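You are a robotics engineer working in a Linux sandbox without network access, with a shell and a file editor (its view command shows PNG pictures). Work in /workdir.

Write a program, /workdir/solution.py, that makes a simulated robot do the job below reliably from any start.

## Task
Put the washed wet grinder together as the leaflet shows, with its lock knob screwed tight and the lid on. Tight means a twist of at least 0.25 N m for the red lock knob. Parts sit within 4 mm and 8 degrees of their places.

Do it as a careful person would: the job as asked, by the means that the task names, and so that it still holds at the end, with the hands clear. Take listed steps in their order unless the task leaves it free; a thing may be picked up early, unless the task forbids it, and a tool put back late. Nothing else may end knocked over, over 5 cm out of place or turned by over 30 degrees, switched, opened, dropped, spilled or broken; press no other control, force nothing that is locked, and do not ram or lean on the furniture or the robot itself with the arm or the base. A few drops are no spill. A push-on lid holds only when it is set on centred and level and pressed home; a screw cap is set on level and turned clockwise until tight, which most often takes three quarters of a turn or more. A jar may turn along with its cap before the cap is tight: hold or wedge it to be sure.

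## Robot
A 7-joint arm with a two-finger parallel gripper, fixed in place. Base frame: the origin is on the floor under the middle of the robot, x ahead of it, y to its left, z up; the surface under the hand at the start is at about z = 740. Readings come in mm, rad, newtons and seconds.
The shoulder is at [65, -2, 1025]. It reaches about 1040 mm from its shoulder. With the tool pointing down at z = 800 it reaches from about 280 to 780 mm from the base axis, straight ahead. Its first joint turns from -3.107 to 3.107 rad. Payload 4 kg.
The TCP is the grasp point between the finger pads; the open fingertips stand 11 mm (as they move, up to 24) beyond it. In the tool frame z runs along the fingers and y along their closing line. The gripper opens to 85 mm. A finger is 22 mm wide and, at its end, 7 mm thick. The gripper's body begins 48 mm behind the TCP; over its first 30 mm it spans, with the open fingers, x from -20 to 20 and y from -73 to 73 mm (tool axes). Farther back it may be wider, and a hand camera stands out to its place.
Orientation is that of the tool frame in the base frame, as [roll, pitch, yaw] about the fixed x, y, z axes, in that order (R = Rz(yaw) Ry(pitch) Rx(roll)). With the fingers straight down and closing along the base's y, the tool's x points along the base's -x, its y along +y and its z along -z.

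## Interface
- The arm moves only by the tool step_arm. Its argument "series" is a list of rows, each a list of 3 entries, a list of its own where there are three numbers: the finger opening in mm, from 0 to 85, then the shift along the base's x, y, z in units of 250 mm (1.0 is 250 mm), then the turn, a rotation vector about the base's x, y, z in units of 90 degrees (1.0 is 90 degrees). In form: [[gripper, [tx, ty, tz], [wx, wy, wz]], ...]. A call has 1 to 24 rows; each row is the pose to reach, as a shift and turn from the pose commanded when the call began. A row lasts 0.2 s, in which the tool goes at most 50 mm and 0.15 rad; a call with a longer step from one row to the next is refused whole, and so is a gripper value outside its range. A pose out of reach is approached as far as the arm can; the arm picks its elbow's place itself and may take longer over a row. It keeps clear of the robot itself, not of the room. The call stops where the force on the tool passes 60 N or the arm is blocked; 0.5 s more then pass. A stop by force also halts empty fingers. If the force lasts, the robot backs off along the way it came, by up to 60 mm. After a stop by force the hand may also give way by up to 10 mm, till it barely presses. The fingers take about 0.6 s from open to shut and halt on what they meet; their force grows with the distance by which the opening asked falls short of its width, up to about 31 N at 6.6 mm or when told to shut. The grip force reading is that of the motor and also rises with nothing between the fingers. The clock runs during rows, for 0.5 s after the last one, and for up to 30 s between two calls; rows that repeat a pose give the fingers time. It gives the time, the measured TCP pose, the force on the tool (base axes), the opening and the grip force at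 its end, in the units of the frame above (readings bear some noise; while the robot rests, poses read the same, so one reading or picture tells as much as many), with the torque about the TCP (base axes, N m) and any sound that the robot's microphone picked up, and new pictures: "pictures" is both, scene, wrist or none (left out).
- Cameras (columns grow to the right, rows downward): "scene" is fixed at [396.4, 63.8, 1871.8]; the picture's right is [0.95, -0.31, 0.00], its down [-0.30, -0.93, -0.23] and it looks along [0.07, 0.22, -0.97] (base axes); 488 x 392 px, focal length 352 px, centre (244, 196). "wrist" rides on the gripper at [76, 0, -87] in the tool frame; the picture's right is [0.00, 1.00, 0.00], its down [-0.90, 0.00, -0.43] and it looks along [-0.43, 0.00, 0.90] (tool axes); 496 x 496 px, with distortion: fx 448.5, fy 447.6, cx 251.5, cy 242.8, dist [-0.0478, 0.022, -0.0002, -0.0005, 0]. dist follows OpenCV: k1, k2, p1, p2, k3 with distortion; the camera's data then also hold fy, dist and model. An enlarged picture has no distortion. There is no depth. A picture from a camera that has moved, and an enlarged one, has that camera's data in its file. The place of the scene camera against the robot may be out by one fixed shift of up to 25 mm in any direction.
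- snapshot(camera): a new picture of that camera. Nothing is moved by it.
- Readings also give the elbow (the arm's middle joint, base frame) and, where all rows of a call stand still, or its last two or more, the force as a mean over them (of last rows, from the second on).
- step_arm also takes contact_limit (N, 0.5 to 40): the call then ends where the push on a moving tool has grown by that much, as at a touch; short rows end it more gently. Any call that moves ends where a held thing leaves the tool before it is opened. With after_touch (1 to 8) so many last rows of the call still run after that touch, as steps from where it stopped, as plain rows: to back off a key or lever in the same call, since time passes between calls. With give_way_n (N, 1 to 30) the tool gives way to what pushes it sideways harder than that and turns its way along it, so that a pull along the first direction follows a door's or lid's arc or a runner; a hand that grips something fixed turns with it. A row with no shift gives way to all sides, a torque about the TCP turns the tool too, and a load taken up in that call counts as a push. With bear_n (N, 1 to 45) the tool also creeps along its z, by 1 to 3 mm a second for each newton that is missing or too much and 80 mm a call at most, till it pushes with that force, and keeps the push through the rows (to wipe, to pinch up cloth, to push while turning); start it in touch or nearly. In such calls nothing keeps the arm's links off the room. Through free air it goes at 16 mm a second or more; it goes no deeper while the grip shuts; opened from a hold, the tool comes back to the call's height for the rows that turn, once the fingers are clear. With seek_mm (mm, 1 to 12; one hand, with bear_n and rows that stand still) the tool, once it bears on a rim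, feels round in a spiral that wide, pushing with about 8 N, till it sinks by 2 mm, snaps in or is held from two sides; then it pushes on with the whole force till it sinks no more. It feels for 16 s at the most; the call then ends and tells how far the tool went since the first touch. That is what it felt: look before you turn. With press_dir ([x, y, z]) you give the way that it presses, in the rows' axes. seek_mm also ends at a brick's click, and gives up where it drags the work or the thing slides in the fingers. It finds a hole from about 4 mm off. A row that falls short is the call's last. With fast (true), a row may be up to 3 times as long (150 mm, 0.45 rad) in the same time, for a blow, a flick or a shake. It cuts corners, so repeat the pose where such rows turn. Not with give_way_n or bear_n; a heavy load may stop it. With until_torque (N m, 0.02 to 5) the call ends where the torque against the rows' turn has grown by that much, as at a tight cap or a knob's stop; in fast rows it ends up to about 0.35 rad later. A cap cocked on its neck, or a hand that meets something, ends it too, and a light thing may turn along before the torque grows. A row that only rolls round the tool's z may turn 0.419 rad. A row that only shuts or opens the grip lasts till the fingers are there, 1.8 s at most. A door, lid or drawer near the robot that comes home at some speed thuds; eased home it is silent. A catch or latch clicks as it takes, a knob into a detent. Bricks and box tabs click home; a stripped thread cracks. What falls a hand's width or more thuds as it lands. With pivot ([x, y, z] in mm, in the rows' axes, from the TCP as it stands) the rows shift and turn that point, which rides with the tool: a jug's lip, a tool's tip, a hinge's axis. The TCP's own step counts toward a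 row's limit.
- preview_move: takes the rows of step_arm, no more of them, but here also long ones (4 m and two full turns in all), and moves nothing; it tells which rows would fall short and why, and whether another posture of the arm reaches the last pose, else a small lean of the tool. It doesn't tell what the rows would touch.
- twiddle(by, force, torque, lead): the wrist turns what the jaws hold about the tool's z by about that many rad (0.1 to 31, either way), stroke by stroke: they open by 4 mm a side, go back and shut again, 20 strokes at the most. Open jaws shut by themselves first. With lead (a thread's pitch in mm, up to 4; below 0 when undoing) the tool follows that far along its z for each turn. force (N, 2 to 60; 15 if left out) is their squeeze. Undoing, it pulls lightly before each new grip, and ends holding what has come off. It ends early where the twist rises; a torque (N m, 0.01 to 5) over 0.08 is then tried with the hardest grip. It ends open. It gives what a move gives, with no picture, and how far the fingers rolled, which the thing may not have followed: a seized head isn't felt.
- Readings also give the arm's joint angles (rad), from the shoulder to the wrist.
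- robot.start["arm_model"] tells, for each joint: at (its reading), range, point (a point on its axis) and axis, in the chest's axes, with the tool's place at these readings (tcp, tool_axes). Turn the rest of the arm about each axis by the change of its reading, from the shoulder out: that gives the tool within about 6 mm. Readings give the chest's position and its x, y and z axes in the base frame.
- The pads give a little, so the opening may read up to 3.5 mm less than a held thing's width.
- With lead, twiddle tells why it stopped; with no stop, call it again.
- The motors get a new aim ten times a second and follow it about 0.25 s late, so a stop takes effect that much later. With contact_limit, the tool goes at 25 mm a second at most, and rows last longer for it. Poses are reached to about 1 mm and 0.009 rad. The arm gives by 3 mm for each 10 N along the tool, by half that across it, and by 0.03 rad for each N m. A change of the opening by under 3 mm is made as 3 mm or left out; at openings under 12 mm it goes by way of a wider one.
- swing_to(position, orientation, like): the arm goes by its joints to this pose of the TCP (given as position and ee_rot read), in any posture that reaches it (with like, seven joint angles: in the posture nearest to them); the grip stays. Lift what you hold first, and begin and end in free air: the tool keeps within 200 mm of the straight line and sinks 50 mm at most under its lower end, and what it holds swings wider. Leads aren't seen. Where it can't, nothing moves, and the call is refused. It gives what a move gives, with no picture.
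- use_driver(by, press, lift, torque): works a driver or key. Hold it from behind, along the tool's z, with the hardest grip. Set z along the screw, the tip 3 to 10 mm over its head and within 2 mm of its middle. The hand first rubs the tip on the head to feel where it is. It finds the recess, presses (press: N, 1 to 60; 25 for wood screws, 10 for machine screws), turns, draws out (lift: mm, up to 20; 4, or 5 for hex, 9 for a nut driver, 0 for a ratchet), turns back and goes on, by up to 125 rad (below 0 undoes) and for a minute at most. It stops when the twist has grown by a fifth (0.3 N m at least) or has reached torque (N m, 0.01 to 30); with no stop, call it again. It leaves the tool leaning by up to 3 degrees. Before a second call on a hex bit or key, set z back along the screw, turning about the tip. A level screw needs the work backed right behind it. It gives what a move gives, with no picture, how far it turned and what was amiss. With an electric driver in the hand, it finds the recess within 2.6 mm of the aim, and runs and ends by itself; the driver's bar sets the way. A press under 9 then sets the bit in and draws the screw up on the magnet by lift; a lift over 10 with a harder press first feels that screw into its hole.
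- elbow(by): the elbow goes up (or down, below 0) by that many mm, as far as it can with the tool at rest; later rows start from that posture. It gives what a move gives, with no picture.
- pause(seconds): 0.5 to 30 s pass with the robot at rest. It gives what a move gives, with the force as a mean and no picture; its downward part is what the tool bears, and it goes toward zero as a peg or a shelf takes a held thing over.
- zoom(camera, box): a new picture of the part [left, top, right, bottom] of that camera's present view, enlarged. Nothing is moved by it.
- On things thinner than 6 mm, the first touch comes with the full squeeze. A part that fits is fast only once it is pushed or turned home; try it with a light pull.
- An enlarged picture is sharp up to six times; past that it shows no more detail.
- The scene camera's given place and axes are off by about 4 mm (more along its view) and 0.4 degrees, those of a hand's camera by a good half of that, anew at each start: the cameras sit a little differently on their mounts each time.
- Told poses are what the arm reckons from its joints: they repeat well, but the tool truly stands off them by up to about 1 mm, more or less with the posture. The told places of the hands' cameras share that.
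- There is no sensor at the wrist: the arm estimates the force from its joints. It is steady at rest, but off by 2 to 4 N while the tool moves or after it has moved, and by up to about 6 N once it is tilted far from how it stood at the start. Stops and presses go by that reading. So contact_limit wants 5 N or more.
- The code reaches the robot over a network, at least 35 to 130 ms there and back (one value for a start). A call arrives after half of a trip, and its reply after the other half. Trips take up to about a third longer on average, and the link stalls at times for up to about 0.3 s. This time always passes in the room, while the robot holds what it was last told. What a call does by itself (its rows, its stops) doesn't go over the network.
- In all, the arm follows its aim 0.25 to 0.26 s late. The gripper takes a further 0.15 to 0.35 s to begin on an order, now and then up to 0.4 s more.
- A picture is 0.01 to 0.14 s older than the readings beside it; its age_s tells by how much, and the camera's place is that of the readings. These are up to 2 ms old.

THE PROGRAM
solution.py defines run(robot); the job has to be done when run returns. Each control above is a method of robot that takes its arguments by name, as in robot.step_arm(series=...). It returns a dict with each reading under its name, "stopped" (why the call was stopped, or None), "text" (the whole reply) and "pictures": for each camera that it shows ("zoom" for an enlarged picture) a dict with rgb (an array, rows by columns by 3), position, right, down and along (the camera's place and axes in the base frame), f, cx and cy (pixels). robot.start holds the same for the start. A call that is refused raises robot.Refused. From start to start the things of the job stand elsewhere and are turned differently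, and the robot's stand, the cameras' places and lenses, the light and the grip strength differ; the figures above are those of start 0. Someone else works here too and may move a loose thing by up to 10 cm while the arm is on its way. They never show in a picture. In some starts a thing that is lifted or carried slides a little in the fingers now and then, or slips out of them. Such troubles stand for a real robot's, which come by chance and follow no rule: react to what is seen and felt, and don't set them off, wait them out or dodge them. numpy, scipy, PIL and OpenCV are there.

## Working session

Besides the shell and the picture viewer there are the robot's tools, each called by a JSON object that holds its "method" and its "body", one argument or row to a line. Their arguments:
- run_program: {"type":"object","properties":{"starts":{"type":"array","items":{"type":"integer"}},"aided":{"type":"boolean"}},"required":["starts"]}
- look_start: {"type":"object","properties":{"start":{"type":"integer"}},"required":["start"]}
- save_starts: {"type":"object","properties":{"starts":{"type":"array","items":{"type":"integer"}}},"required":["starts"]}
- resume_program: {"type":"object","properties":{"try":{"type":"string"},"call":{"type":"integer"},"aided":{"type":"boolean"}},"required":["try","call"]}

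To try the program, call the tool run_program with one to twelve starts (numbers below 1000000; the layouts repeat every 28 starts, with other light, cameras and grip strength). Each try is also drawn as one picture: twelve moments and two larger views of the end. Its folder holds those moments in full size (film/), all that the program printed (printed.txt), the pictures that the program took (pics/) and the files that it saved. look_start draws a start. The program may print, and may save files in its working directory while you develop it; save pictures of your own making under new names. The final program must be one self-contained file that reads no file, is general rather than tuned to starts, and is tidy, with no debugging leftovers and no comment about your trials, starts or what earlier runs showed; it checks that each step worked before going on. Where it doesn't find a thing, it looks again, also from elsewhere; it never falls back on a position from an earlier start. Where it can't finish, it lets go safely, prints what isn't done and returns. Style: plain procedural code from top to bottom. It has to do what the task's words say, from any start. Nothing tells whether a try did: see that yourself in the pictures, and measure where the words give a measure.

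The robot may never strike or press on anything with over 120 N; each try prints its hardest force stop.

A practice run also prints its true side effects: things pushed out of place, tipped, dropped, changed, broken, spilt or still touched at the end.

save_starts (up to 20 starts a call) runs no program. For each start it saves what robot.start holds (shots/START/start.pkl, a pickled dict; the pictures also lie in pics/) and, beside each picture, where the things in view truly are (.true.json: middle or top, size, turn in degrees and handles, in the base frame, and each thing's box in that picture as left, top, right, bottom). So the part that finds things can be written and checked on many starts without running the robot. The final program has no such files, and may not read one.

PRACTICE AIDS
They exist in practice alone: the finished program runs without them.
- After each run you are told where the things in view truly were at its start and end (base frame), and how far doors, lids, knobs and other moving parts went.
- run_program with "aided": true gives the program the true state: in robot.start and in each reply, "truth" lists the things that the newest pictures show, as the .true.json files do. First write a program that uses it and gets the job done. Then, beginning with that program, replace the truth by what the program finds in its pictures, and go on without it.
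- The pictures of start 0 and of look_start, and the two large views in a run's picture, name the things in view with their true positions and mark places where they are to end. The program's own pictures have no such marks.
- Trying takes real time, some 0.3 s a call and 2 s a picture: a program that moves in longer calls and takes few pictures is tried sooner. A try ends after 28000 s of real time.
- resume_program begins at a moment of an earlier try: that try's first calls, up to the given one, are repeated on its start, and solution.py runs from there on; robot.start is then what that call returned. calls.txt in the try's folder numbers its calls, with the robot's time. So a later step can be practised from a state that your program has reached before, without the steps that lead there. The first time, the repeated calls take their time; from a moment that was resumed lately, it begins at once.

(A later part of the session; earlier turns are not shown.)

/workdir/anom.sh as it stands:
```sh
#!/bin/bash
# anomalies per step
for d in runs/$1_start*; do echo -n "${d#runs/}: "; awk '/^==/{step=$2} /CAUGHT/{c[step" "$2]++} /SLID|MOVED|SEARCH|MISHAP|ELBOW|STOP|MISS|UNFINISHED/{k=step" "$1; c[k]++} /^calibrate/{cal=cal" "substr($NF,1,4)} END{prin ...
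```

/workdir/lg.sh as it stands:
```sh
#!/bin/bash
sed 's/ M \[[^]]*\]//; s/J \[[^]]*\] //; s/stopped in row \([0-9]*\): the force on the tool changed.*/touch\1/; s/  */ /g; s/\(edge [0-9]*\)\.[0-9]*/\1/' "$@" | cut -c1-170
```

{"method": "run_program", "body": {
  "starts": [113,135,136,137,138,139,140,141,142,143,144,145],
  "aided": true
}}

```text
start 113: the program ran to its end; ended at 664 s after 391 calls; force stops 0; side effects: none; picture: runs/039_start113/film.png
truly, at the start (base frame, mm): grinder base middle [376.0, 354.0, 859.0], turned -55.0 degrees; black drive coupling middle [495.0, 49.0, 751.0], turned -45.0 degrees; grinder drum middle [71.0, 585.0, 806.0], turned -43.0 degrees; green washer middle [544.0, 0.0, 749.0], turned -45.0 degrees; roller cradle middle [760.0, 216.0, 761.0], turned -45.0 degrees; black sleeve middle [552.0, 113.0, 754.0], turned -45.0 degrees; coil spring middle [598.0, 67.0, 755.0], turned -45.0 degrees; brass collar middle [725.0, -18.0, 748.0], turned -45.0 degrees; clear drum lid middle [236.0, 765.0, 783.0], turned -43.0 degrees; roller stone middle [637.0, 170.0, 784.0], turned -45.0 degrees; orange wiper middle [605.0, -31.0, 777.0], turned -45.0 degrees; roller stone middle [722.0, 85.0, 784.0], turned -45.0 degrees; orange wiper middle [655.0, -81.0, 777.0], turned -45.0 degrees; red lock knob middle [801.0, 62.0, 756.0], turned -45.0 degrees
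truly, at the end (base frame, mm): grinder base middle [376.0, 354.0, 859.0], turned -55.0 degrees; grinder drum middle [349.0, 395.0, 889.0], turned -55.0 degrees; green washer middle [350.0, 394.0, 878.0], turned -10.0 degrees; roller cradle middle [349.0, 393.0, 900.0], turned -55.0 degrees; black sleeve middle [349.0, 393.0, 927.0], turned -113.0 degrees; coil spring middle [327.0, 365.0, 865.0], turned -21.0 degrees; brass collar middle [725.0, -18.0, 748.0], turned -45.0 degrees; clear drum lid middle [237.0, 765.0, 783.0], turned -43.0 degrees; roller stone middle [319.0, 437.0, 894.0], turned 124.0 degrees; orange wiper middle [288.0, 351.0, 891.0], turned 125.0 degrees; roller stone middle [380.0, 348.0, 894.0], turned -56.0 degrees; orange wiper middle [411.0, 436.0, 892.0], turned -55.0 degrees; red lock knob middle [801.0, 62.0, 756.0], turned -45.0 degrees
The stone, attempt 1: it slipped out of the fingers.
The spring, attempt 1: it is not in its place.
Stopped: the spring was not found. Not done: spring, collar, knob, lid.

start 135: the program ran to its end; ended at 932 s after 466 calls; force stops 0; side effects: none; picture: runs/039_start135/film.png
truly, at the start (base frame, mm): grinder base middle [377.0, 447.0, 859.0], turned -53.0 degrees; black drive coupling middle [495.0, 120.0, 751.0], turned -45.0 degrees; grinder drum middle [69.0, 657.0, 806.0], turned -50.0 degrees; green washer middle [544.0, 71.0, 749.0], turned -45.0 degrees; roller cradle middle [760.0, 286.0, 761.0], turned -45.0 degrees; black sleeve middle [552.0, 184.0, 754.0], turned -45.0 degrees; coil spring middle [598.0, 138.0, 755.0], turned -45.0 degrees; brass collar middle [725.0, 53.0, 748.0], turned -45.0 degrees; clear drum lid middle [256.0, 814.0, 783.0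], turned -50.0 degrees; roller stone middle [637.0, 241.0, 784.0], turned -45.0 degrees; orange wiper middle [605.0, 40.0, 777.0], turned -45.0 degrees; roller stone middle [722.0, 156.0, 784.0], turned -45.0 degrees; orange wiper middle [655.0, -10.0, 777.0], turned -45.0 degrees; red lock knob middle [801.0, 132.0, 756.0], turned -45.0 degrees; blue tray middle [682.0, 166.0, 762.0], turned -45.0 degrees
truly, at the end (base frame, mm): grinder base middle [377.0, 447.0, 859.0], turned -52.0 degrees; grinder drum middle [348.0, 486.0, 889.0], turned -56.0 degrees; green washer middle [349.0, 485.0, 878.0], turned -17.0 degrees; roller cradle middle [348.0, 485.0, 900.0], turned -50.0 degrees; black sleeve middle [348.0, 486.0, 927.0], turned -119.0 degrees; clear drum lid middle [347.0, 486.0, 985.0], turned -66.0 degrees; roller stone middle [382.0, 444.0, 894.0], turned -52.0 degrees; orange wiper middle [290.0, 437.0, 891.0], turned 130.0 degrees; roller stone middle [313.0, 526.0, 894.0], turned 130.0 degrees; orange wiper middle [405.0, 533.0, 891.0], turned -50.0 degrees; red lock knob middle [348.0, 485.0, 980.0], turned -25.0 degrees
The grinder is put together, with its knob tight and its lid on.

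start 136: the program ran to its end; ended at 905 s after 463 calls; force stops 1, the hardest at 60 N; side effects: none; picture: runs/039_start136/film.png
truly, at the start (base frame, mm): grinder base middle [402.0, 432.0, 859.0], turned -45.0 degrees; black drive coupling middle [499.0, 124.0, 751.0], turned -46.0 degrees; grinder drum middle [88.0, 671.0, 806.0], turned -46.0 degrees; green washer middle [547.0, 73.0, 749.0], turned -46.0 degrees; roller cradle middle [768.0, 284.0, 761.0], turned -46.0 degrees; black sleeve middle [557.0, 186.0, 754.0], turned -46.0 degrees; coil spring middle [602.0, 139.0, 755.0], turned -46.0 degrees; brass collar middle [727.0, 51.0, 748.0], turned -46.0 degrees; clear drum lid middle [264.0, 840.0, 783.0], turned -46.0 degrees; roller stone middle [644.0, 241.0, 784.0], turned -46.0 degrees; orange wiper middle [607.0, 41.0, 777.0], turned -46.0 degrees; roller stone middle [727.0, 154.0, 784.0], turned -46.0 degrees; orange wiper middle [656.0, -10.0, 777.0], turned -46.0 degrees; red lock knob middle [806.0, 129.0, 756.0], turned -46.0 degrees
truly, at the end (base frame, mm): grinder base middle [402.0, 432.0, 859.0], turned -45.0 degrees; grinder drum middle [368.0, 466.0, 889.0], turned -104.0 degrees; green washer middle [368.0, 466.0, 878.0], turned -10.0 degrees; roller cradle middle [367.0, 466.0, 900.0], turned -43.0 degrees; black sleeve middle [368.0, 465.0, 927.0], turned -113.0 degrees; clear drum lid middle [367.0, 467.0, 985.0], turned -69.0 degrees; roller stone middle [408.0, 427.0, 894.0], turned -44.0 degrees; orange wiper middle [316.0, 411.0, 891.0], turned 137.0 degrees; roller stone middle [327.0, 503.0, 894.0], turned 137.0 degrees; orange wiper middle [419.0, 520.0, 891.0], turned -43.0 degrees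; red lock knob middle [368.0, 465.0, 980.0], turned 26.0 degrees; grinder leaflet middle [630.0, 689.0, 873.0], turned -51.0 degrees
The grinder is put together, with its knob tight and its lid on.

start 137: the program ran to its end; ended at 955 s after 507 calls; force stops 0; side effects: none; picture: runs/039_start137/film.png
truly, at the start (base frame, mm): grinder base middle [535.0, 44.0, 859.0], turned -81.0 degrees; black drive coupling middle [382.0, -264.0, 751.0], turned -91.0 degrees; grinder drum middle [444.0, 390.0, 806.0], turned -88.0 degrees; green washer middle [381.0, -334.0, 749.0], turned -91.0 degrees; roller cradle middle [686.0, -338.0, 761.0], turned -91.0 degrees; black sleeve middle [467.0, -260.0, 754.0], turned -91.0 degrees; coil spring middle [466.0, -325.0, 755.0], turned -91.0 degrees; brass collar middle [494.0, -475.0, 748.0], turned -91.0 degrees; clear drum lid middle [688.0, 397.0, 783.0], turned -88.0 degrees; roller stone middle [567.0, -281.0, 784.0], turned -91.0 degrees; orange wiper middle [401.0, -399.0, 777.0], turned -91.0 degrees; roller stone middle [566.0, -401.0, 784.0], turned -91.0 degrees; orange wiper middle [400.0, -469.0, 777.0], turned -91.0 degrees; red lock knob middle [604.0, -475.0, 756.0], turned -91.0 degrees
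truly, at the end (base frame, mm): grinder base middle [535.0, 44.0, 859.0], turned -81.0 degrees; grinder drum middle [528.0, 91.0, 889.0], turned -135.0 degrees; green washer middle [528.0, 91.0, 878.0], turned -28.0 degrees; roller cradle middle [527.0, 91.0, 900.0], turned -80.0 degrees; black sleeve middle [528.0, 91.0, 927.0], turned -138.0 degrees; coil spring middle [528.0, 92.0, 948.0], turned -36.0 degrees; clear drum lid middle [527.0, 91.0, 985.0], turned -109.0 degrees; roller stone middle [517.0, 144.0, 894.0], turned 100.0 degrees; orange wiper middle [453.0, 78.0, 891.0], turned 100.0 degrees; roller stone middle [537.0, 37.0, 894.0], turned -80.0 degrees; orange wiper middle [601.0, 105.0, 891.0], turned -80.0 degrees; red lock knob middle [528.0, 91.0, 980.0], turned -19.0 degrees
The collar, attempt 1: it slipped out of the fingers.
The collar, attempt 2: it slipped out of the fingers.
The grinder is put together, with its knob tight and its lid on.

start 138: the program ran to its end; ended at 1148 s after 636 calls; force stops 0; side effects: none; picture: runs/039_start138/film.png
truly, at the start (base frame, mm): grinder base middle [304.0, 480.0, 859.0], turned -62.0 degrees; black drive coupling middle [424.0, 191.0, 751.0], turned -45.0 degrees; grinder drum middle [-18.0, 693.0, 806.0], turned -45.0 degrees; green washer middle [474.0, 141.0, 749.0], turned -45.0 degrees; roller cradle middle [689.0, 357.0, 761.0], turned -45.0 degrees; black sleeve middle [481.0, 255.0, 754.0], turned -45.0 degrees; coil spring middle [527.0, 209.0, 755.0], turned -45.0 degrees; brass collar middle [654.0, 124.0, 748.0], turned -45.0 degrees; clear drum lid middle [153.0, 867.0, 783.0], turned -45.0 degrees; roller stone middle [566.0, 312.0, 784.0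], turned -45.0 degrees; orange wiper middle [535.0, 110.0, 777.0], turned -45.0 degrees; roller stone middle [651.0, 227.0, 784.0], turned -45.0 degrees; orange wiper middle [584.0, 61.0, 777.0], turned -45.0 degrees; red lock knob middle [730.0, 203.0, 756.0], turned -45.0 degrees; blue tray middle [612.0, 237.0, 762.0], turned -45.0 degrees
truly, at the end (base frame, mm): grinder base middle [304.0, 480.0, 859.0], turned -62.0 degrees; grinder drum middle [281.0, 523.0, 889.0], turned -67.0 degrees; green washer middle [281.0, 523.0, 878.0], turned -38.0 degrees; roller cradle middle [282.0, 522.0, 900.0], turned -61.0 degrees; black sleeve middle [281.0, 522.0, 927.0], turned -137.0 degrees; clear drum lid middle [282.0, 522.0, 985.0], turned -64.0 degrees; roller stone middle [255.0, 569.0, 894.0], turned 118.0 degrees; orange wiper middle [347.0, 558.0, 891.0], turned -61.0 degrees; roller stone middle [307.0, 475.0, 894.0], turned -62.0 degrees; orange wiper middle [216.0, 486.0, 891.0], turned 119.0 degrees; red lock knob middle [281.0, 522.0, 980.0], turned 8.0 degrees
The stone, attempt 1: it would not go in.
The stone, attempt 2: it would not go in.
The grinder is put together, with its knob tight and its lid on.

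start 139: the program ran to its end; ended at 942 s after 475 calls; force stops 0; side effects: none; picture: runs/039_start139/film.png
truly, at the start (base frame, mm): grinder base middle [429.0, 314.0, 859.0], turned -35.0 degrees; black drive coupling middle [530.0, 14.0, 751.0], turned -45.0 degrees; grinder drum middle [84.0, 526.0, 806.0], turned -46.0 degrees; green washer middle [580.0, -35.0, 749.0], turned -45.0 degrees; roller cradle middle [795.0, 180.0, 761.0], turned -45.0 degrees; black sleeve middle [587.0, 78.0, 754.0], turned -45.0 degrees; coil spring middle [633.0, 32.0, 755.0], turned -45.0 degrees; brass collar middle [760.0, -53.0, 748.0], turned -45.0 degrees; clear drum lid middle [261.0, 694.0, 783.0], turned -46.0 degrees; roller stone middle [672.0, 135.0, 784.0], turned -45.0 degrees; orange wiper middle [641.0, -66.0, 777.0], turned -45.0 degrees; roller stone middle [757.0, 50.0, 784.0], turned -45.0 degrees; orange wiper middle [690.0, -116.0, 777.0], turned -45.0 degrees; red lock knob middle [837.0, 26.0, 756.0], turned -45.0 degrees
truly, at the end (base frame, mm): grinder base middle [429.0, 314.0, 859.0], turned -35.0 degrees; grinder drum middle [389.0, 341.0, 889.0], turned -96.0 degrees; roller cradle middle [389.0, 341.0, 900.0], turned -33.0 degrees; black sleeve middle [389.0, 341.0, 927.0], turned -88.0 degrees; coil spring middle [390.0, 342.0, 948.0], turned 8.0 degrees; brass collar middle [390.0, 341.0, 963.0], turned 16.0 degrees; clear drum lid middle [389.0, 341.0, 985.0], turned -74.0 degrees; roller stone middle [342.0, 371.0, 894.0], turned 147.0 degrees; orange wiper middle [430.0, 404.0, 891.0], turned -33.0 degrees; roller stone middle [435.0, 312.0, 894.0], turned -34.0 degrees; orange wiper middle [349.0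, 278.0, 891.0], turned 147.0 degrees; red lock knob middle [389.0, 341.0, 980.0], turned 36.0 degrees
The grinder is put together, with its knob tight and its lid on.

start 140: the program ran to its end; ended at 917 s after 461 calls; force stops 0; side effects: none; picture: runs/039_start140/film.png
truly, at the start (base frame, mm): grinder base middle [424.0, 435.0, 859.0], turned -57.0 degrees; black drive coupling middle [495.0, 120.0, 751.0], turned -45.0 degrees; grinder drum middle [98.0, 655.0, 806.0], turned -45.0 degrees; green washer middle [544.0, 71.0, 749.0], turned -45.0 degrees; roller cradle middle [760.0, 286.0, 761.0], turned -45.0 degrees; black sleeve middle [552.0, 184.0, 754.0], turned -45.0 degrees; coil spring middle [598.0, 138.0, 755.0], turned -45.0 degrees; brass collar middle [725.0, 53.0, 748.0], turned -45.0 degrees; clear drum lid middle [270.0, 828.0, 783.0], turned -45.0 degrees; roller stone middle [637.0, 241.0, 784.0], turned -45.0 degrees; orange wiper middle [605.0, 40.0, 777.0], turned -45.0 degrees; roller stone middle [722.0, 156.0, 784.0], turned -45.0 degrees; orange wiper middle [655.0, -10.0, 777.0], turned -45.0 degrees; red lock knob middle [801.0, 132.0, 756.0], turned -45.0 degrees
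truly, at the end (base frame, mm): grinder base middle [424.0, 435.0, 859.0], turned -57.0 degrees; grinder drum middle [399.0, 476.0, 889.0], turned -61.0 degrees; green washer middle [399.0, 476.0, 878.0], turned -21.0 degrees; roller cradle middle [398.0, 476.0, 900.0], turned -55.0 degrees; black sleeve middle [398.0, 476.0, 927.0], turned -124.0 degrees; clear drum lid middle [399.0, 476.0, 985.0], turned -66.0 degrees; roller stone middle [431.0, 430.0, 894.0], turned -55.0 degrees; orange wiper middle [460.0, 519.0, 891.0], turned -55.0 degrees; roller stone middle [367.0, 521.0, 894.0], turned 125.0 degrees; orange wiper middle [337.0, 433.0, 891.0], turned 125.0 degrees; red lock knob middle [398.0, 475.0, 980.0], turned 16.0 degrees
The grinder is put together, with its knob tight and its lid on.

start 141: the program ran to its end; ended at 963 s after 472 calls; force stops 0; side effects: none; picture: runs/039_start141/film.png
truly, at the start (base frame, mm): grinder base middle [376.0, 354.0, 859.0], turned -55.0 degrees; black drive coupling middle [495.0, 49.0, 751.0], turned -45.0 degrees; grinder drum middle [71.0, 585.0, 806.0], turned -43.0 degrees; green washer middle [544.0, 0.0, 749.0], turned -45.0 degrees; roller cradle middle [760.0, 216.0, 761.0], turned -45.0 degrees; black sleeve middle [552.0, 113.0, 754.0], turned -45.0 degrees; coil spring middle [598.0, 67.0, 755.0], turned -45.0 degrees; brass collar middle [725.0, -18.0, 748.0], turned -45.0 degrees; clear drum lid middle [236.0, 765.0, 783.0], turned -43.0 degrees; roller stone middle [637.0, 170.0, 784.0], turned -45.0 degrees; orange wiper middle [605.0, -31.0, 777.0], turned -45.0 degrees; roller stone middle [722.0, 85.0, 784.0], turned -45.0 degrees; orange wiper middle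 [655.0, -81.0, 777.0], turned -45.0 degrees; red lock knob middle [801.0, 62.0, 756.0], turned -45.0 degrees; blue tray middle [682.0, 95.0, 762.0], turned -45.0 degrees
truly, at the end (base frame, mm): grinder base middle [376.0, 354.0, 859.0], turned -55.0 degrees; grinder drum middle [349.0, 395.0, 889.0], turned -54.0 degrees; green washer middle [350.0, 394.0, 878.0], turned -11.0 degrees; roller cradle middle [349.0, 394.0, 900.0], turned -53.0 degrees; black sleeve middle [348.0, 394.0, 927.0], turned -114.0 degrees; clear drum lid middle [348.0, 394.0, 985.0], turned -65.0 degrees; roller stone middle [316.0, 438.0, 894.0], turned 126.0 degrees; orange wiper middle [289.0, 349.0, 891.0], turned 127.0 degrees; roller stone middle [383.0, 349.0, 894.0], turned -54.0 degrees; orange wiper middle [409.0, 439.0, 891.0], turned -53.0 degrees; red lock knob middle [349.0, 394.0, 980.0], turned 16.0 degrees
The grinder is put together, with its knob tight and its lid on.

start 142: the program ran to its end; ended at 962 s after 489 calls; force stops 0; side effects: none; picture: runs/039_start142/film.png
truly, at the start (base frame, mm): grinder base middle [272.0, 486.0, 859.0], turned -50.0 degrees; black drive coupling middle [387.0, 159.0, 751.0], turned -44.0 degrees; grinder drum middle [-9.0, 691.0, 806.0], turned -47.0 degrees; green washer middle [437.0, 111.0, 749.0], turned -44.0 degrees; roller cradle middle [648.0, 331.0, 761.0], turned -44.0 degrees; black sleeve middle [442.0, 224.0, 754.0], turned -44.0 degrees; coil spring middle [489.0, 179.0, 755.0], turned -44.0 degrees; brass collar middle [618.0, 97.0, 748.0], turned -44.0 degrees; clear drum lid middle [169.0, 858.0, 783.0], turned -47.0 degrees; roller stone middle [526.0, 283.0, 784.0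], turned -44.0 degrees; orange wiper middle [499.0, 81.0, 777.0], turned -44.0 degrees; roller stone middle [612.0, 200.0, 784.0], turned -44.0 degrees; orange wiper middle [549.0, 33.0, 777.0], turned -44.0 degrees; red lock knob middle [692.0, 178.0, 756.0], turned -44.0 degrees
truly, at the end (base frame, mm): grinder base middle [272.0, 486.0, 859.0], turned -50.0 degrees; grinder drum middle [242.0, 523.0, 889.0], turned -52.0 degrees; roller cradle middle [242.0, 523.0, 900.0], turned -48.0 degrees; black sleeve middle [242.0, 522.0, 927.0], turned -124.0 degrees; brass collar middle [241.0, 522.0, 963.0], turned -14.0 degrees; clear drum lid middle [242.0, 522.0, 985.0], turned -59.0 degrees; roller stone middle [278.0, 481.0, 894.0], turned -50.0 degrees; orange wiper middle [186.0, 473.0, 891.0], turned 132.0 degrees; roller stone middle [206.0, 562.0, 894.0], turned 132.0 degrees; orange wiper middle [298.0, 572.0, 891.0], turned -48.0 degrees; red lock knob middle [241.0, 523.0, 980.0], turned 18.0 degrees
The grinder is put together, with its knob tight and its lid on.

start 143: the program ran to its end; ended at 959 s after 475 calls; force stops 0; side effects: none; picture: runs/039_start143/film.png
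truly, at the start (base frame, mm): grinder base middle [648.0, 27.0, 859.0], turned -86.0 degrees; black drive coupling middle [485.0, -265.0, 751.0], turned -90.0 degrees; grinder drum middle [548.0, 412.0, 806.0], turned -92.0 degrees; green washer middle [485.0, -335.0, 749.0], turned -90.0 degrees; roller cradle middle [790.0, -335.0, 761.0], turned -90.0 degrees; black sleeve middle [570.0, -260.0, 754.0], turned -90.0 degrees; coil spring middle [570.0, -325.0, 755.0], turned -90.0 degrees; brass collar middle [600.0, -475.0, 748.0], turned -90.0 degrees; clear drum lid middle [792.0, 404.0, 783.0], turned -92.0 degrees; roller stone middle [671.0, -280.0, 784.0], turned -90.0 degrees; orange wiper middle [506.0, -400.0, 777.0], turned -90.0 degrees; roller stone middle [671.0, -400.0, 784.0], turned -90.0 degrees; orange wiper middle [506.0, -470.0, 777.0], turned -90.0 degrees; red lock knob middle [710.0, -473.0, 756.0], turned -90.0 degrees
truly, at the end (base frame, mm): grinder base middle [648.0, 27.0, 859.0], turned -86.0 degrees; grinder drum middle [645.0, 75.0, 889.0], turned -148.0 degrees; roller cradle middle [645.0, 75.0, 900.0], turned -85.0 degrees; black sleeve middle [644.0, 75.0, 927.0], turned -149.0 degrees; clear drum lid middle [645.0, 75.0, 985.0], turned -114.0 degrees; roller stone middle [649.0, 21.0, 894.0], turned -85.0 degrees; orange wiper middle [570.0, 68.0, 891.0], turned 95.0 degrees; roller stone middle [640.0, 130.0, 894.0], turned 95.0 degrees; orange wiper middle [719.0, 81.0, 891.0], turned -85.0 degrees; red lock knob middle [644.0, 75.0, 980.0], turned -14.0 degrees
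The grinder is put together, with its knob tight and its lid on.

start 144: the program ran to its end; ended at 912 s after 469 calls; force stops 0; side effects: none; picture: runs/039_start144/film.png
truly, at the start (base frame, mm): grinder base middle [415.0, 495.0, 859.0], turned -35.0 degrees; black drive coupling middle [495.0, 207.0, 751.0], turned -47.0 degrees; grinder drum middle [89.0, 687.0, 806.0], turned -44.0 degrees; green washer middle [543.0, 156.0, 749.0], turned -47.0 degrees; roller cradle middle [765.0, 366.0, 761.0], turned -47.0 degrees; black sleeve middle [553.0, 269.0, 754.0], turned -47.0 degrees; coil spring middle [598.0, 222.0, 755.0], turned -47.0 degrees; brass collar middle [723.0, 134.0, 748.0], turned -47.0 degrees; clear drum lid middle [259.0, 862.0, 783.0], turned -44.0 degrees; roller stone middle [640.0, 324.0, 784.0], turned -47.0 degrees; orange wiper middle [603.0, 123.0, 777.0], turned -47.0 degrees; roller stone middle [723.0, 236.0, 784.0], turned -47.0 degrees; orange wiper middle [651.0, 72.0, 777.0], turned -47.0 degrees; red lock knob middle [801.0, 211.0, 756.0], turned -47.0 degrees; blue tray middle [684.0, 248.0, 762.0], turned -47.0 degrees
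truly, at the end (base frame, mm): grinder base middle [415.0, 495.0, 859.0], turned -35.0 degrees; grinder drum middle [376.0, 522.0, 889.0], turned -97.0 degrees; green washer middle [376.0, 522.0, 878.0], turned -11.0 degrees; roller cradle middle [376.0, 522.0, 900.0], turned -32.0 degrees; black sleeve middle [376.0, 522.0, 927.0], turned -108.0 degrees; clear drum lid middle [375.0, 520.0, 985.0], turned -61.0 degrees; roller stone middle [330.0, 551.0, 894.0], turned 146.0 degrees; orange wiper middle [336.0, 459.0, 891.0], turned 148.0 degrees; roller stone middle [423.0, 492.0, 894.0], turned -34.0 degrees; orange wiper middle [416.0, 585.0, 891.0], turned -32.0 degrees; red lock knob middle [375.0, 522.0, 980.0], turned 40.0 degrees
The grinder is put together, with its knob tight and its lid on.

start 145: the program ran to its end; ended at 951 s after 460 calls; force stops 0; side effects: none; picture: runs/039_start145/film.png
truly, at the start (base frame, mm): grinder base middle [291.0, 475.0, 859.0], turned -35.0 degrees; black drive coupling middle [389.0, 156.0, 751.0], turned -45.0 degrees; grinder drum middle [-53.0, 665.0, 806.0], turned -48.0 degrees; green washer middle [438.0, 106.0, 749.0], turned -45.0 degrees; roller cradle middle [654.0, 322.0, 761.0], turned -45.0 degrees; black sleeve middle [445.0, 219.0, 754.0], turned -45.0 degrees; coil spring middle [491.0, 173.0, 755.0], turned -45.0 degrees; brass collar middle [619.0, 88.0, 748.0], turned -45.0 degrees; clear drum lid middle [128.0, 829.0, 783.0], turned -48.0 degrees; roller stone middle [531.0, 276.0, 784.0], turned -45.0 degrees; orange wiper middle [499.0, 75.0, 777.0], turned -45.0 degrees; roller stone middle [616.0, 191.0, 784.0], turned -45.0 degrees; orange wiper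 middle [549.0, 25.0, 777.0], turned -45.0 degrees; red lock knob middle [695.0, 168.0, 756.0], turned -45.0 degrees; blue tray middle [576.0, 202.0, 762.0], turned -45.0 degrees
truly, at the end (base frame, mm): grinder base middle [291.0, 475.0, 859.0], turned -35.0 degrees; grinder drum middle [252.0, 504.0, 889.0], turned -94.0 degrees; green washer middle [251.0, 502.0, 878.0], turned -7.0 degrees; roller cradle middle [252.0, 502.0, 900.0], turned -32.0 degrees; black sleeve middle [251.0, 503.0, 927.0], turned -108.0 degrees; clear drum lid middle [251.0, 502.0, 985.0], turned -63.0 degrees; roller stone middle [297.0, 474.0, 894.0], turned -34.0 degrees; orange wiper middle [292.0, 566.0, 891.0], turned -32.0 degrees; roller stone middle [205.0, 531.0, 894.0], turned 147.0 degrees; orange wiper middle [212.0, 439.0, 891.0], turned 148.0 degrees; red lock knob middle [252.0, 503.0, 980.0], turned 37.0 degrees
The grinder is put together, with its knob tight and its lid on.
```

```bash
cd /workdir; ./anom.sh 039; st(){ awk -v n="$2" '/^==/{p=($2==n)} p' runs/039_start$1/log.txt | grep -vE "cand|  off" | ./lg.sh | cut -c1-125; }; echo 113; st 113 spring | head -14;  st 113 stone | grep -A1 -E "shut|MISHAP" | head -5; echo 136; grep -B4 -A2 STOP runs/039_start136/log.txt | ./lg.sh | cut -c1-150; echo 137; st 137 collar | grep -E "shut|MISHAP|TRUE"
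```

```text
039_start113: cal 0.94; stone MISHAP x1; spring UNFINISHED x1; cradle SLID x1; spring SEARCH x1; stone STOP x1; stone SEARCH x1; spring MISHAP x1; spring SLID x1;
039_start135: cal 0.86;
039_start136: cal 0.84; lid STOP x1;
039_start137: cal 0.90; collar STOP x2; stone SLID x1; collar SEARCH x2; wiper 921 x1; collar MISHAP x2;
039_start138: cal 0.93; lid SLID x1; stone MISHAP x2; stone SLID x3; wiper SLID x1; stone MOVED x1; wiper 922 x5; stone 943 x38; knob MOVED x1;
039_start139: cal 0.97; wiper 921 x3;
039_start140: cal 0.91;
039_start141: cal 0.94; wiper 923 x1;
039_start142: cal 0.96; knob 979 x3;
039_start143: cal 0.95; washer MOVED x1; wiper 922 x1;
039_start144: cal 0.94; cradle MOVED x1;
039_start145: cal 0.88;
113
== spring 579.4
 fit 72 [597.4 66.8 744. ] yaw -0.0 tilt 0.1 share 0.75 moved [ 1.1 0.7 -0.1 -0. 0.1 -0. ]
 shut t594 [594.6, 66.4, 773.7] F [-1.3, 0.4, 1.9] g 18.8 32.1 j3/7 [-20. -25.] 
 shaft 73 [348.6 393.1 979.4] share 0.64
 held 75 0.56 0.64 [ 13.8 0.1 -14.4 -0. 0. -0. ]
SLID
 ERR spring [13.6 0.3 -6.1] tilt 0.2/0
 low 969.5 t611 [337.6, 384.9, 982.6] F [-0.6, 0.9, 1.2] g 18.5 32.2 j3/7 [-41. -42.] touch2
 fit 77 [350.3 393.1 937.3] yaw -55.5 tilt 0.9 share 0.13 moved [ 0.9 1.4 -0.1 -0.9 0.5 0. ]
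 fit 77 [343.6 395.7 941.5] yaw -55.5 tilt 1.5 share 0.28 moved [-5. -2.7 4.1 1.4 -0.4 0. ]
CHECK spring share 0.28 [-5. -2.7 4.1 1.4 -0.4 0. ] colour 0.94
 fit 79 [350.4 393.7 938.2] yaw -55.5 tilt 1.5 share 0.14 moved [ 0.4 1.8 0.8 -1.5 0.3 -0. ]
 fit 79 [344.3 389. 938.4] yaw -55.5 tilt 3.6 share 0.30 moved [ 0.9 -6. 1. -2.1 3. -0. ]
CHECK spring share 0.30 [ 0.9 -6. 1. -2.1 3. -0. ] colour 0.95
 shut t301 [721.6, 84.3, 793.3] F [0.6, 0.0, 0.9] g 80.0 32.9 j3/7 [-24. -63.] 
 held 36 0.56 0.79 [-0. -0.1 3.2 0. 0.8 0.1]
--
 shut t346 [636.7, 170.0, 792.8] F [-0.1, -0.5, 0.0] g 80.0 32.6 j3/7 [-25. -76.] 
STOP t349 [637.4, 169.1, 846.5] F [-6.0, -2.0, 9.6] g 18.5 6.2 j3/7 [-25. -75.] stopped in row 5: the held thing left the too
136
 held 89 0.97 0.97 [ 0.2 0.1 0.3 -0. 0. -0. ]
 ERR lid [ 0.1 0.6 -1.3] tilt 0.1/0
 tucked 947.8 t880 [363.6, 459.5, 1036.5] F [4.3, 2.1, 0.4] g 35.3 32.6 j3/7 [-16. -6.] 
TRUE lid ([367.0, 466.0, 986.0], -66.0, 0)
STOP t885 [364.0, 459.8, 1034.8] F [3.9, 1.9, -0.4] g 35.3 32.0 j3/7 [-16. -6.] stopped in row 4: the force on the tool passed its limit at 60 N (the 
 low 946.1 t885 [364.0, 459.8, 1034.8] F [3.9, 1.9, -0.4] g 35.3 32.0 j3/7 [-16. -6.] stopped in row 4: the force on the tool passed its limit at 60 N
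 fit 91 [368. 465. 946.8] yaw -44.5 tilt 0.8 share 0.73 moved [ 0.3 -0. 1.2 -0.8 -0.1 0. ]
137
 shut t577 [492.3, -474.4, 769.2] F [-1.8, 1.6, 0.0] g 31.2 39.9 j3/7 [-12. -9.] 
MISHAP it slipped out of the fingers t579 [492.2, -473.4, 809.2] F [-0.1, 1.0, -0.9] g 0.0 32.5 j3/7 [-12. -8.] stopped in ro
TRUE collar ([492.0, -476.0, 748.0], -88.0, 0)
 shut t598 [490.2, -473.7, 771.5] F [-0.1, 0.0, 0.5] g 30.8 40.1 j3/7 [-11. -9.] 
MISHAP it slipped out of the fingers t600 [490.6, -473.9, 810.9] F [-0.2, 0.9, -0.2] g 0.0 30.9 j3/7 [-11. -8.] stopped in ro
TRUE collar ([491.0, -476.0, 748.0], -85.0, 0)
 shut t619 [490.2, -475.9, 770.6] F [0.5, 0.9, 0.4] g 30.4 40.0 j3/7 [-11. -8.] 
TRUE collar ([527.0, 92.0, 963.0], -27.0, 0)
```

```bash
cd /workdir; awk '/^==/{p=($2=="stone")} p' runs/039_start138/log.txt | grep -vE "cand|  off" | awk '/CAUGHT/{if(c++%8)next}1' | ./lg.sh | cut -c1-125 | head -42; grep -A3 "CHECK cradle" runs/039_start138/log.txt | cut -c1-100
```

```text
== stone 265.4
 fit 35 [650.1 227.5 784.3] yaw 134.9 tilt 0.0 share 0.76 moved [-0.4 -0.2 0.3 0. 0. -0. ]
 shut t280 [650.1, 227.3, 793.1] F [-1.0, -0.4, 0.4] g 80.0 25.5 j3/7 [-34. -84.] 
 held 36 0.45 0.75 [ 0.3 -0.1 5. 0. 0.7 -0.1]
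SLID
 ERR stone [-0.9 0.4 -0.7] tilt 0.8/5
 CAUGHT 943 [1 0] [ 1. -0.1] z 945.6 [0.1, -0.5, -1.8]
 CAUGHT 943 [2 0] [ 1. -0.1] z 946.1 [-2.4, -0.3, -3.3]
 CAUGHT 943 [-1 1] [ 1. -0.1] z 943.9 [-0.5, 1.8, -1.6]
MISHAP it would not go in t360 [307.8, 473.2, 962.7] F [-1.8, 2.1, -2.8] g 78.1 21.3 j3/7 [ -32. -138.] 
TRUE stone ([566.0, 311.0, 784.0], -45.0, 1) ([311.0, 468.0, 938.0], -61.0, 33)
 held 37 0.26 0.71 [-2.2 0. 11.3 -0. 27.6 -0. ]
SLID
 ERR stone [-0.9 0.8 -0. ] tilt 27.9/29
 CAUGHT 943 [-1 0] [-0.3 0.4] z 941.7 [-1.7, 0.2, -3.5]
 CAUGHT 943 [ 0 -2] [-0.3 0.4] z 943.6 [0.8, 1.1, -4.1]
MISHAP it would not go in t436 [309.9, 466.4, 967.8] F [-0.2, 1.0, -6.0] g 77.5 24.9 j3/7 [ -42. -112.] 
TRUE stone ([566.0, 311.0, 784.0], -45.0, 1) ([311.0, 467.0, 938.0], -61.0, 32)
 low 798.0 t445 [654.7, 222.6, 820.7] F [1.2, -1.8, -4.8] g 77.5 25.8 j3/7 [-29. -61.] touch5
BASE None
MOVED stone [650.1 227.5] [674. 202.6]
TRUE stone ([566.0, 311.0, 784.0], -45.0, 1) ([674.0, 202.0, 784.0], -45.0, 6)
 fit 42 [673.4 203.4 784.1] yaw 135.5 tilt 0.0 share 0.72 moved [ 0. -0.1 -0.1 0. 0. 0. ]
 shut t480 [674.4, 202.6, 792.9] F [0.2, 1.5, 1.9] g 79.7 25.5 j3/7 [-11. -69.] 
 held 43 0.81 0.82 [0. 0. 0.2 0. 0.4 0.1]
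 ERR stone [-0.1 1.2 0.1] tilt 0.3/5
 low 904.1 t503 [307.3, 474.5, 913.1] F [0.0, -0.4, -4.1] g 79.7 25.2 j3/7 [ -11. -130.] 
 fit 45 [305.9 477.1 894. ] yaw -60.6 tilt 0.3 share 0.61 moved [-1.4 1.1 -1.1 -0. 0.2 0.4]
 fit 45 [306.2 475.9 899. ] yaw -61.0 tilt 0.4 share 0.49 moved [-0.2 0.8 3.9 0.1 0.4 0. ]
CHECK stone share 0.61 [-1.4 1.1 -1.1 -0. 0.2 0.4] colour 0.88
 fit 46 [279.9 521.8 884.9] yaw -60.9 tilt 0.1 share 0.87 moved [ 0.4 -0. -0. -0.3 0.1 0.1]
TRUE stone ([566.0, 311.0, 784.0], -45.0, 1) ([308.0, 476.0, 894.0], -61.0, 6)
== stone 508.3
 fit 48 [565.1 312.4 784.3] yaw 135.1 tilt 0.0 share 0.78 moved [-0.1 -0.3 0.3 -0. 0. 0.1]
 shut t523 [565.0, 312.3, 792.0] F [-0.3, -1.6, 0.6] g 80.0 25.5 j3/7 [-11. -84.] 
 held 49 0.38 0.75 [ 0.4 0.1 4.5 -0. 0.8 -0.1]
SLID
 ERR stone [ 0.3 -0.3 0.2] tilt 0.6/4
 low 903.8 t546 [253.9, 567.8, 916.0] F [0.5, -0.8, -4.0] g 79.7 25.9 j3/7 [-40. 29.] 
 fit 51 [253.5 568.4 894.6] yaw 119.3 tilt 0.3 share 0.51 moved [ 0. 0.5 -0.2 -0. -0.4 0.3]
 fit 51 [257.7 567.8 892. ] yaw 119.2 tilt 0.6 share 0.43 moved [-2.5 -2.9 -2.7 -0. 0.5 0.2]
CHECK stone share 0.51 [ 0. 0.5 -0.2 -0. -0.4 0.3] colour 0.88
CHECK cradle share 0.71 [-0.2 -0.2  2.3  0.2 -0.1  0.4] colour 0.93
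  off [-0.4  0.1  2.3] 0.3
  off [-0.4  0.1  2.3] 0.3
TRUE cradle ([281.0, 522.0, 900.0], -61.0, 0)
```

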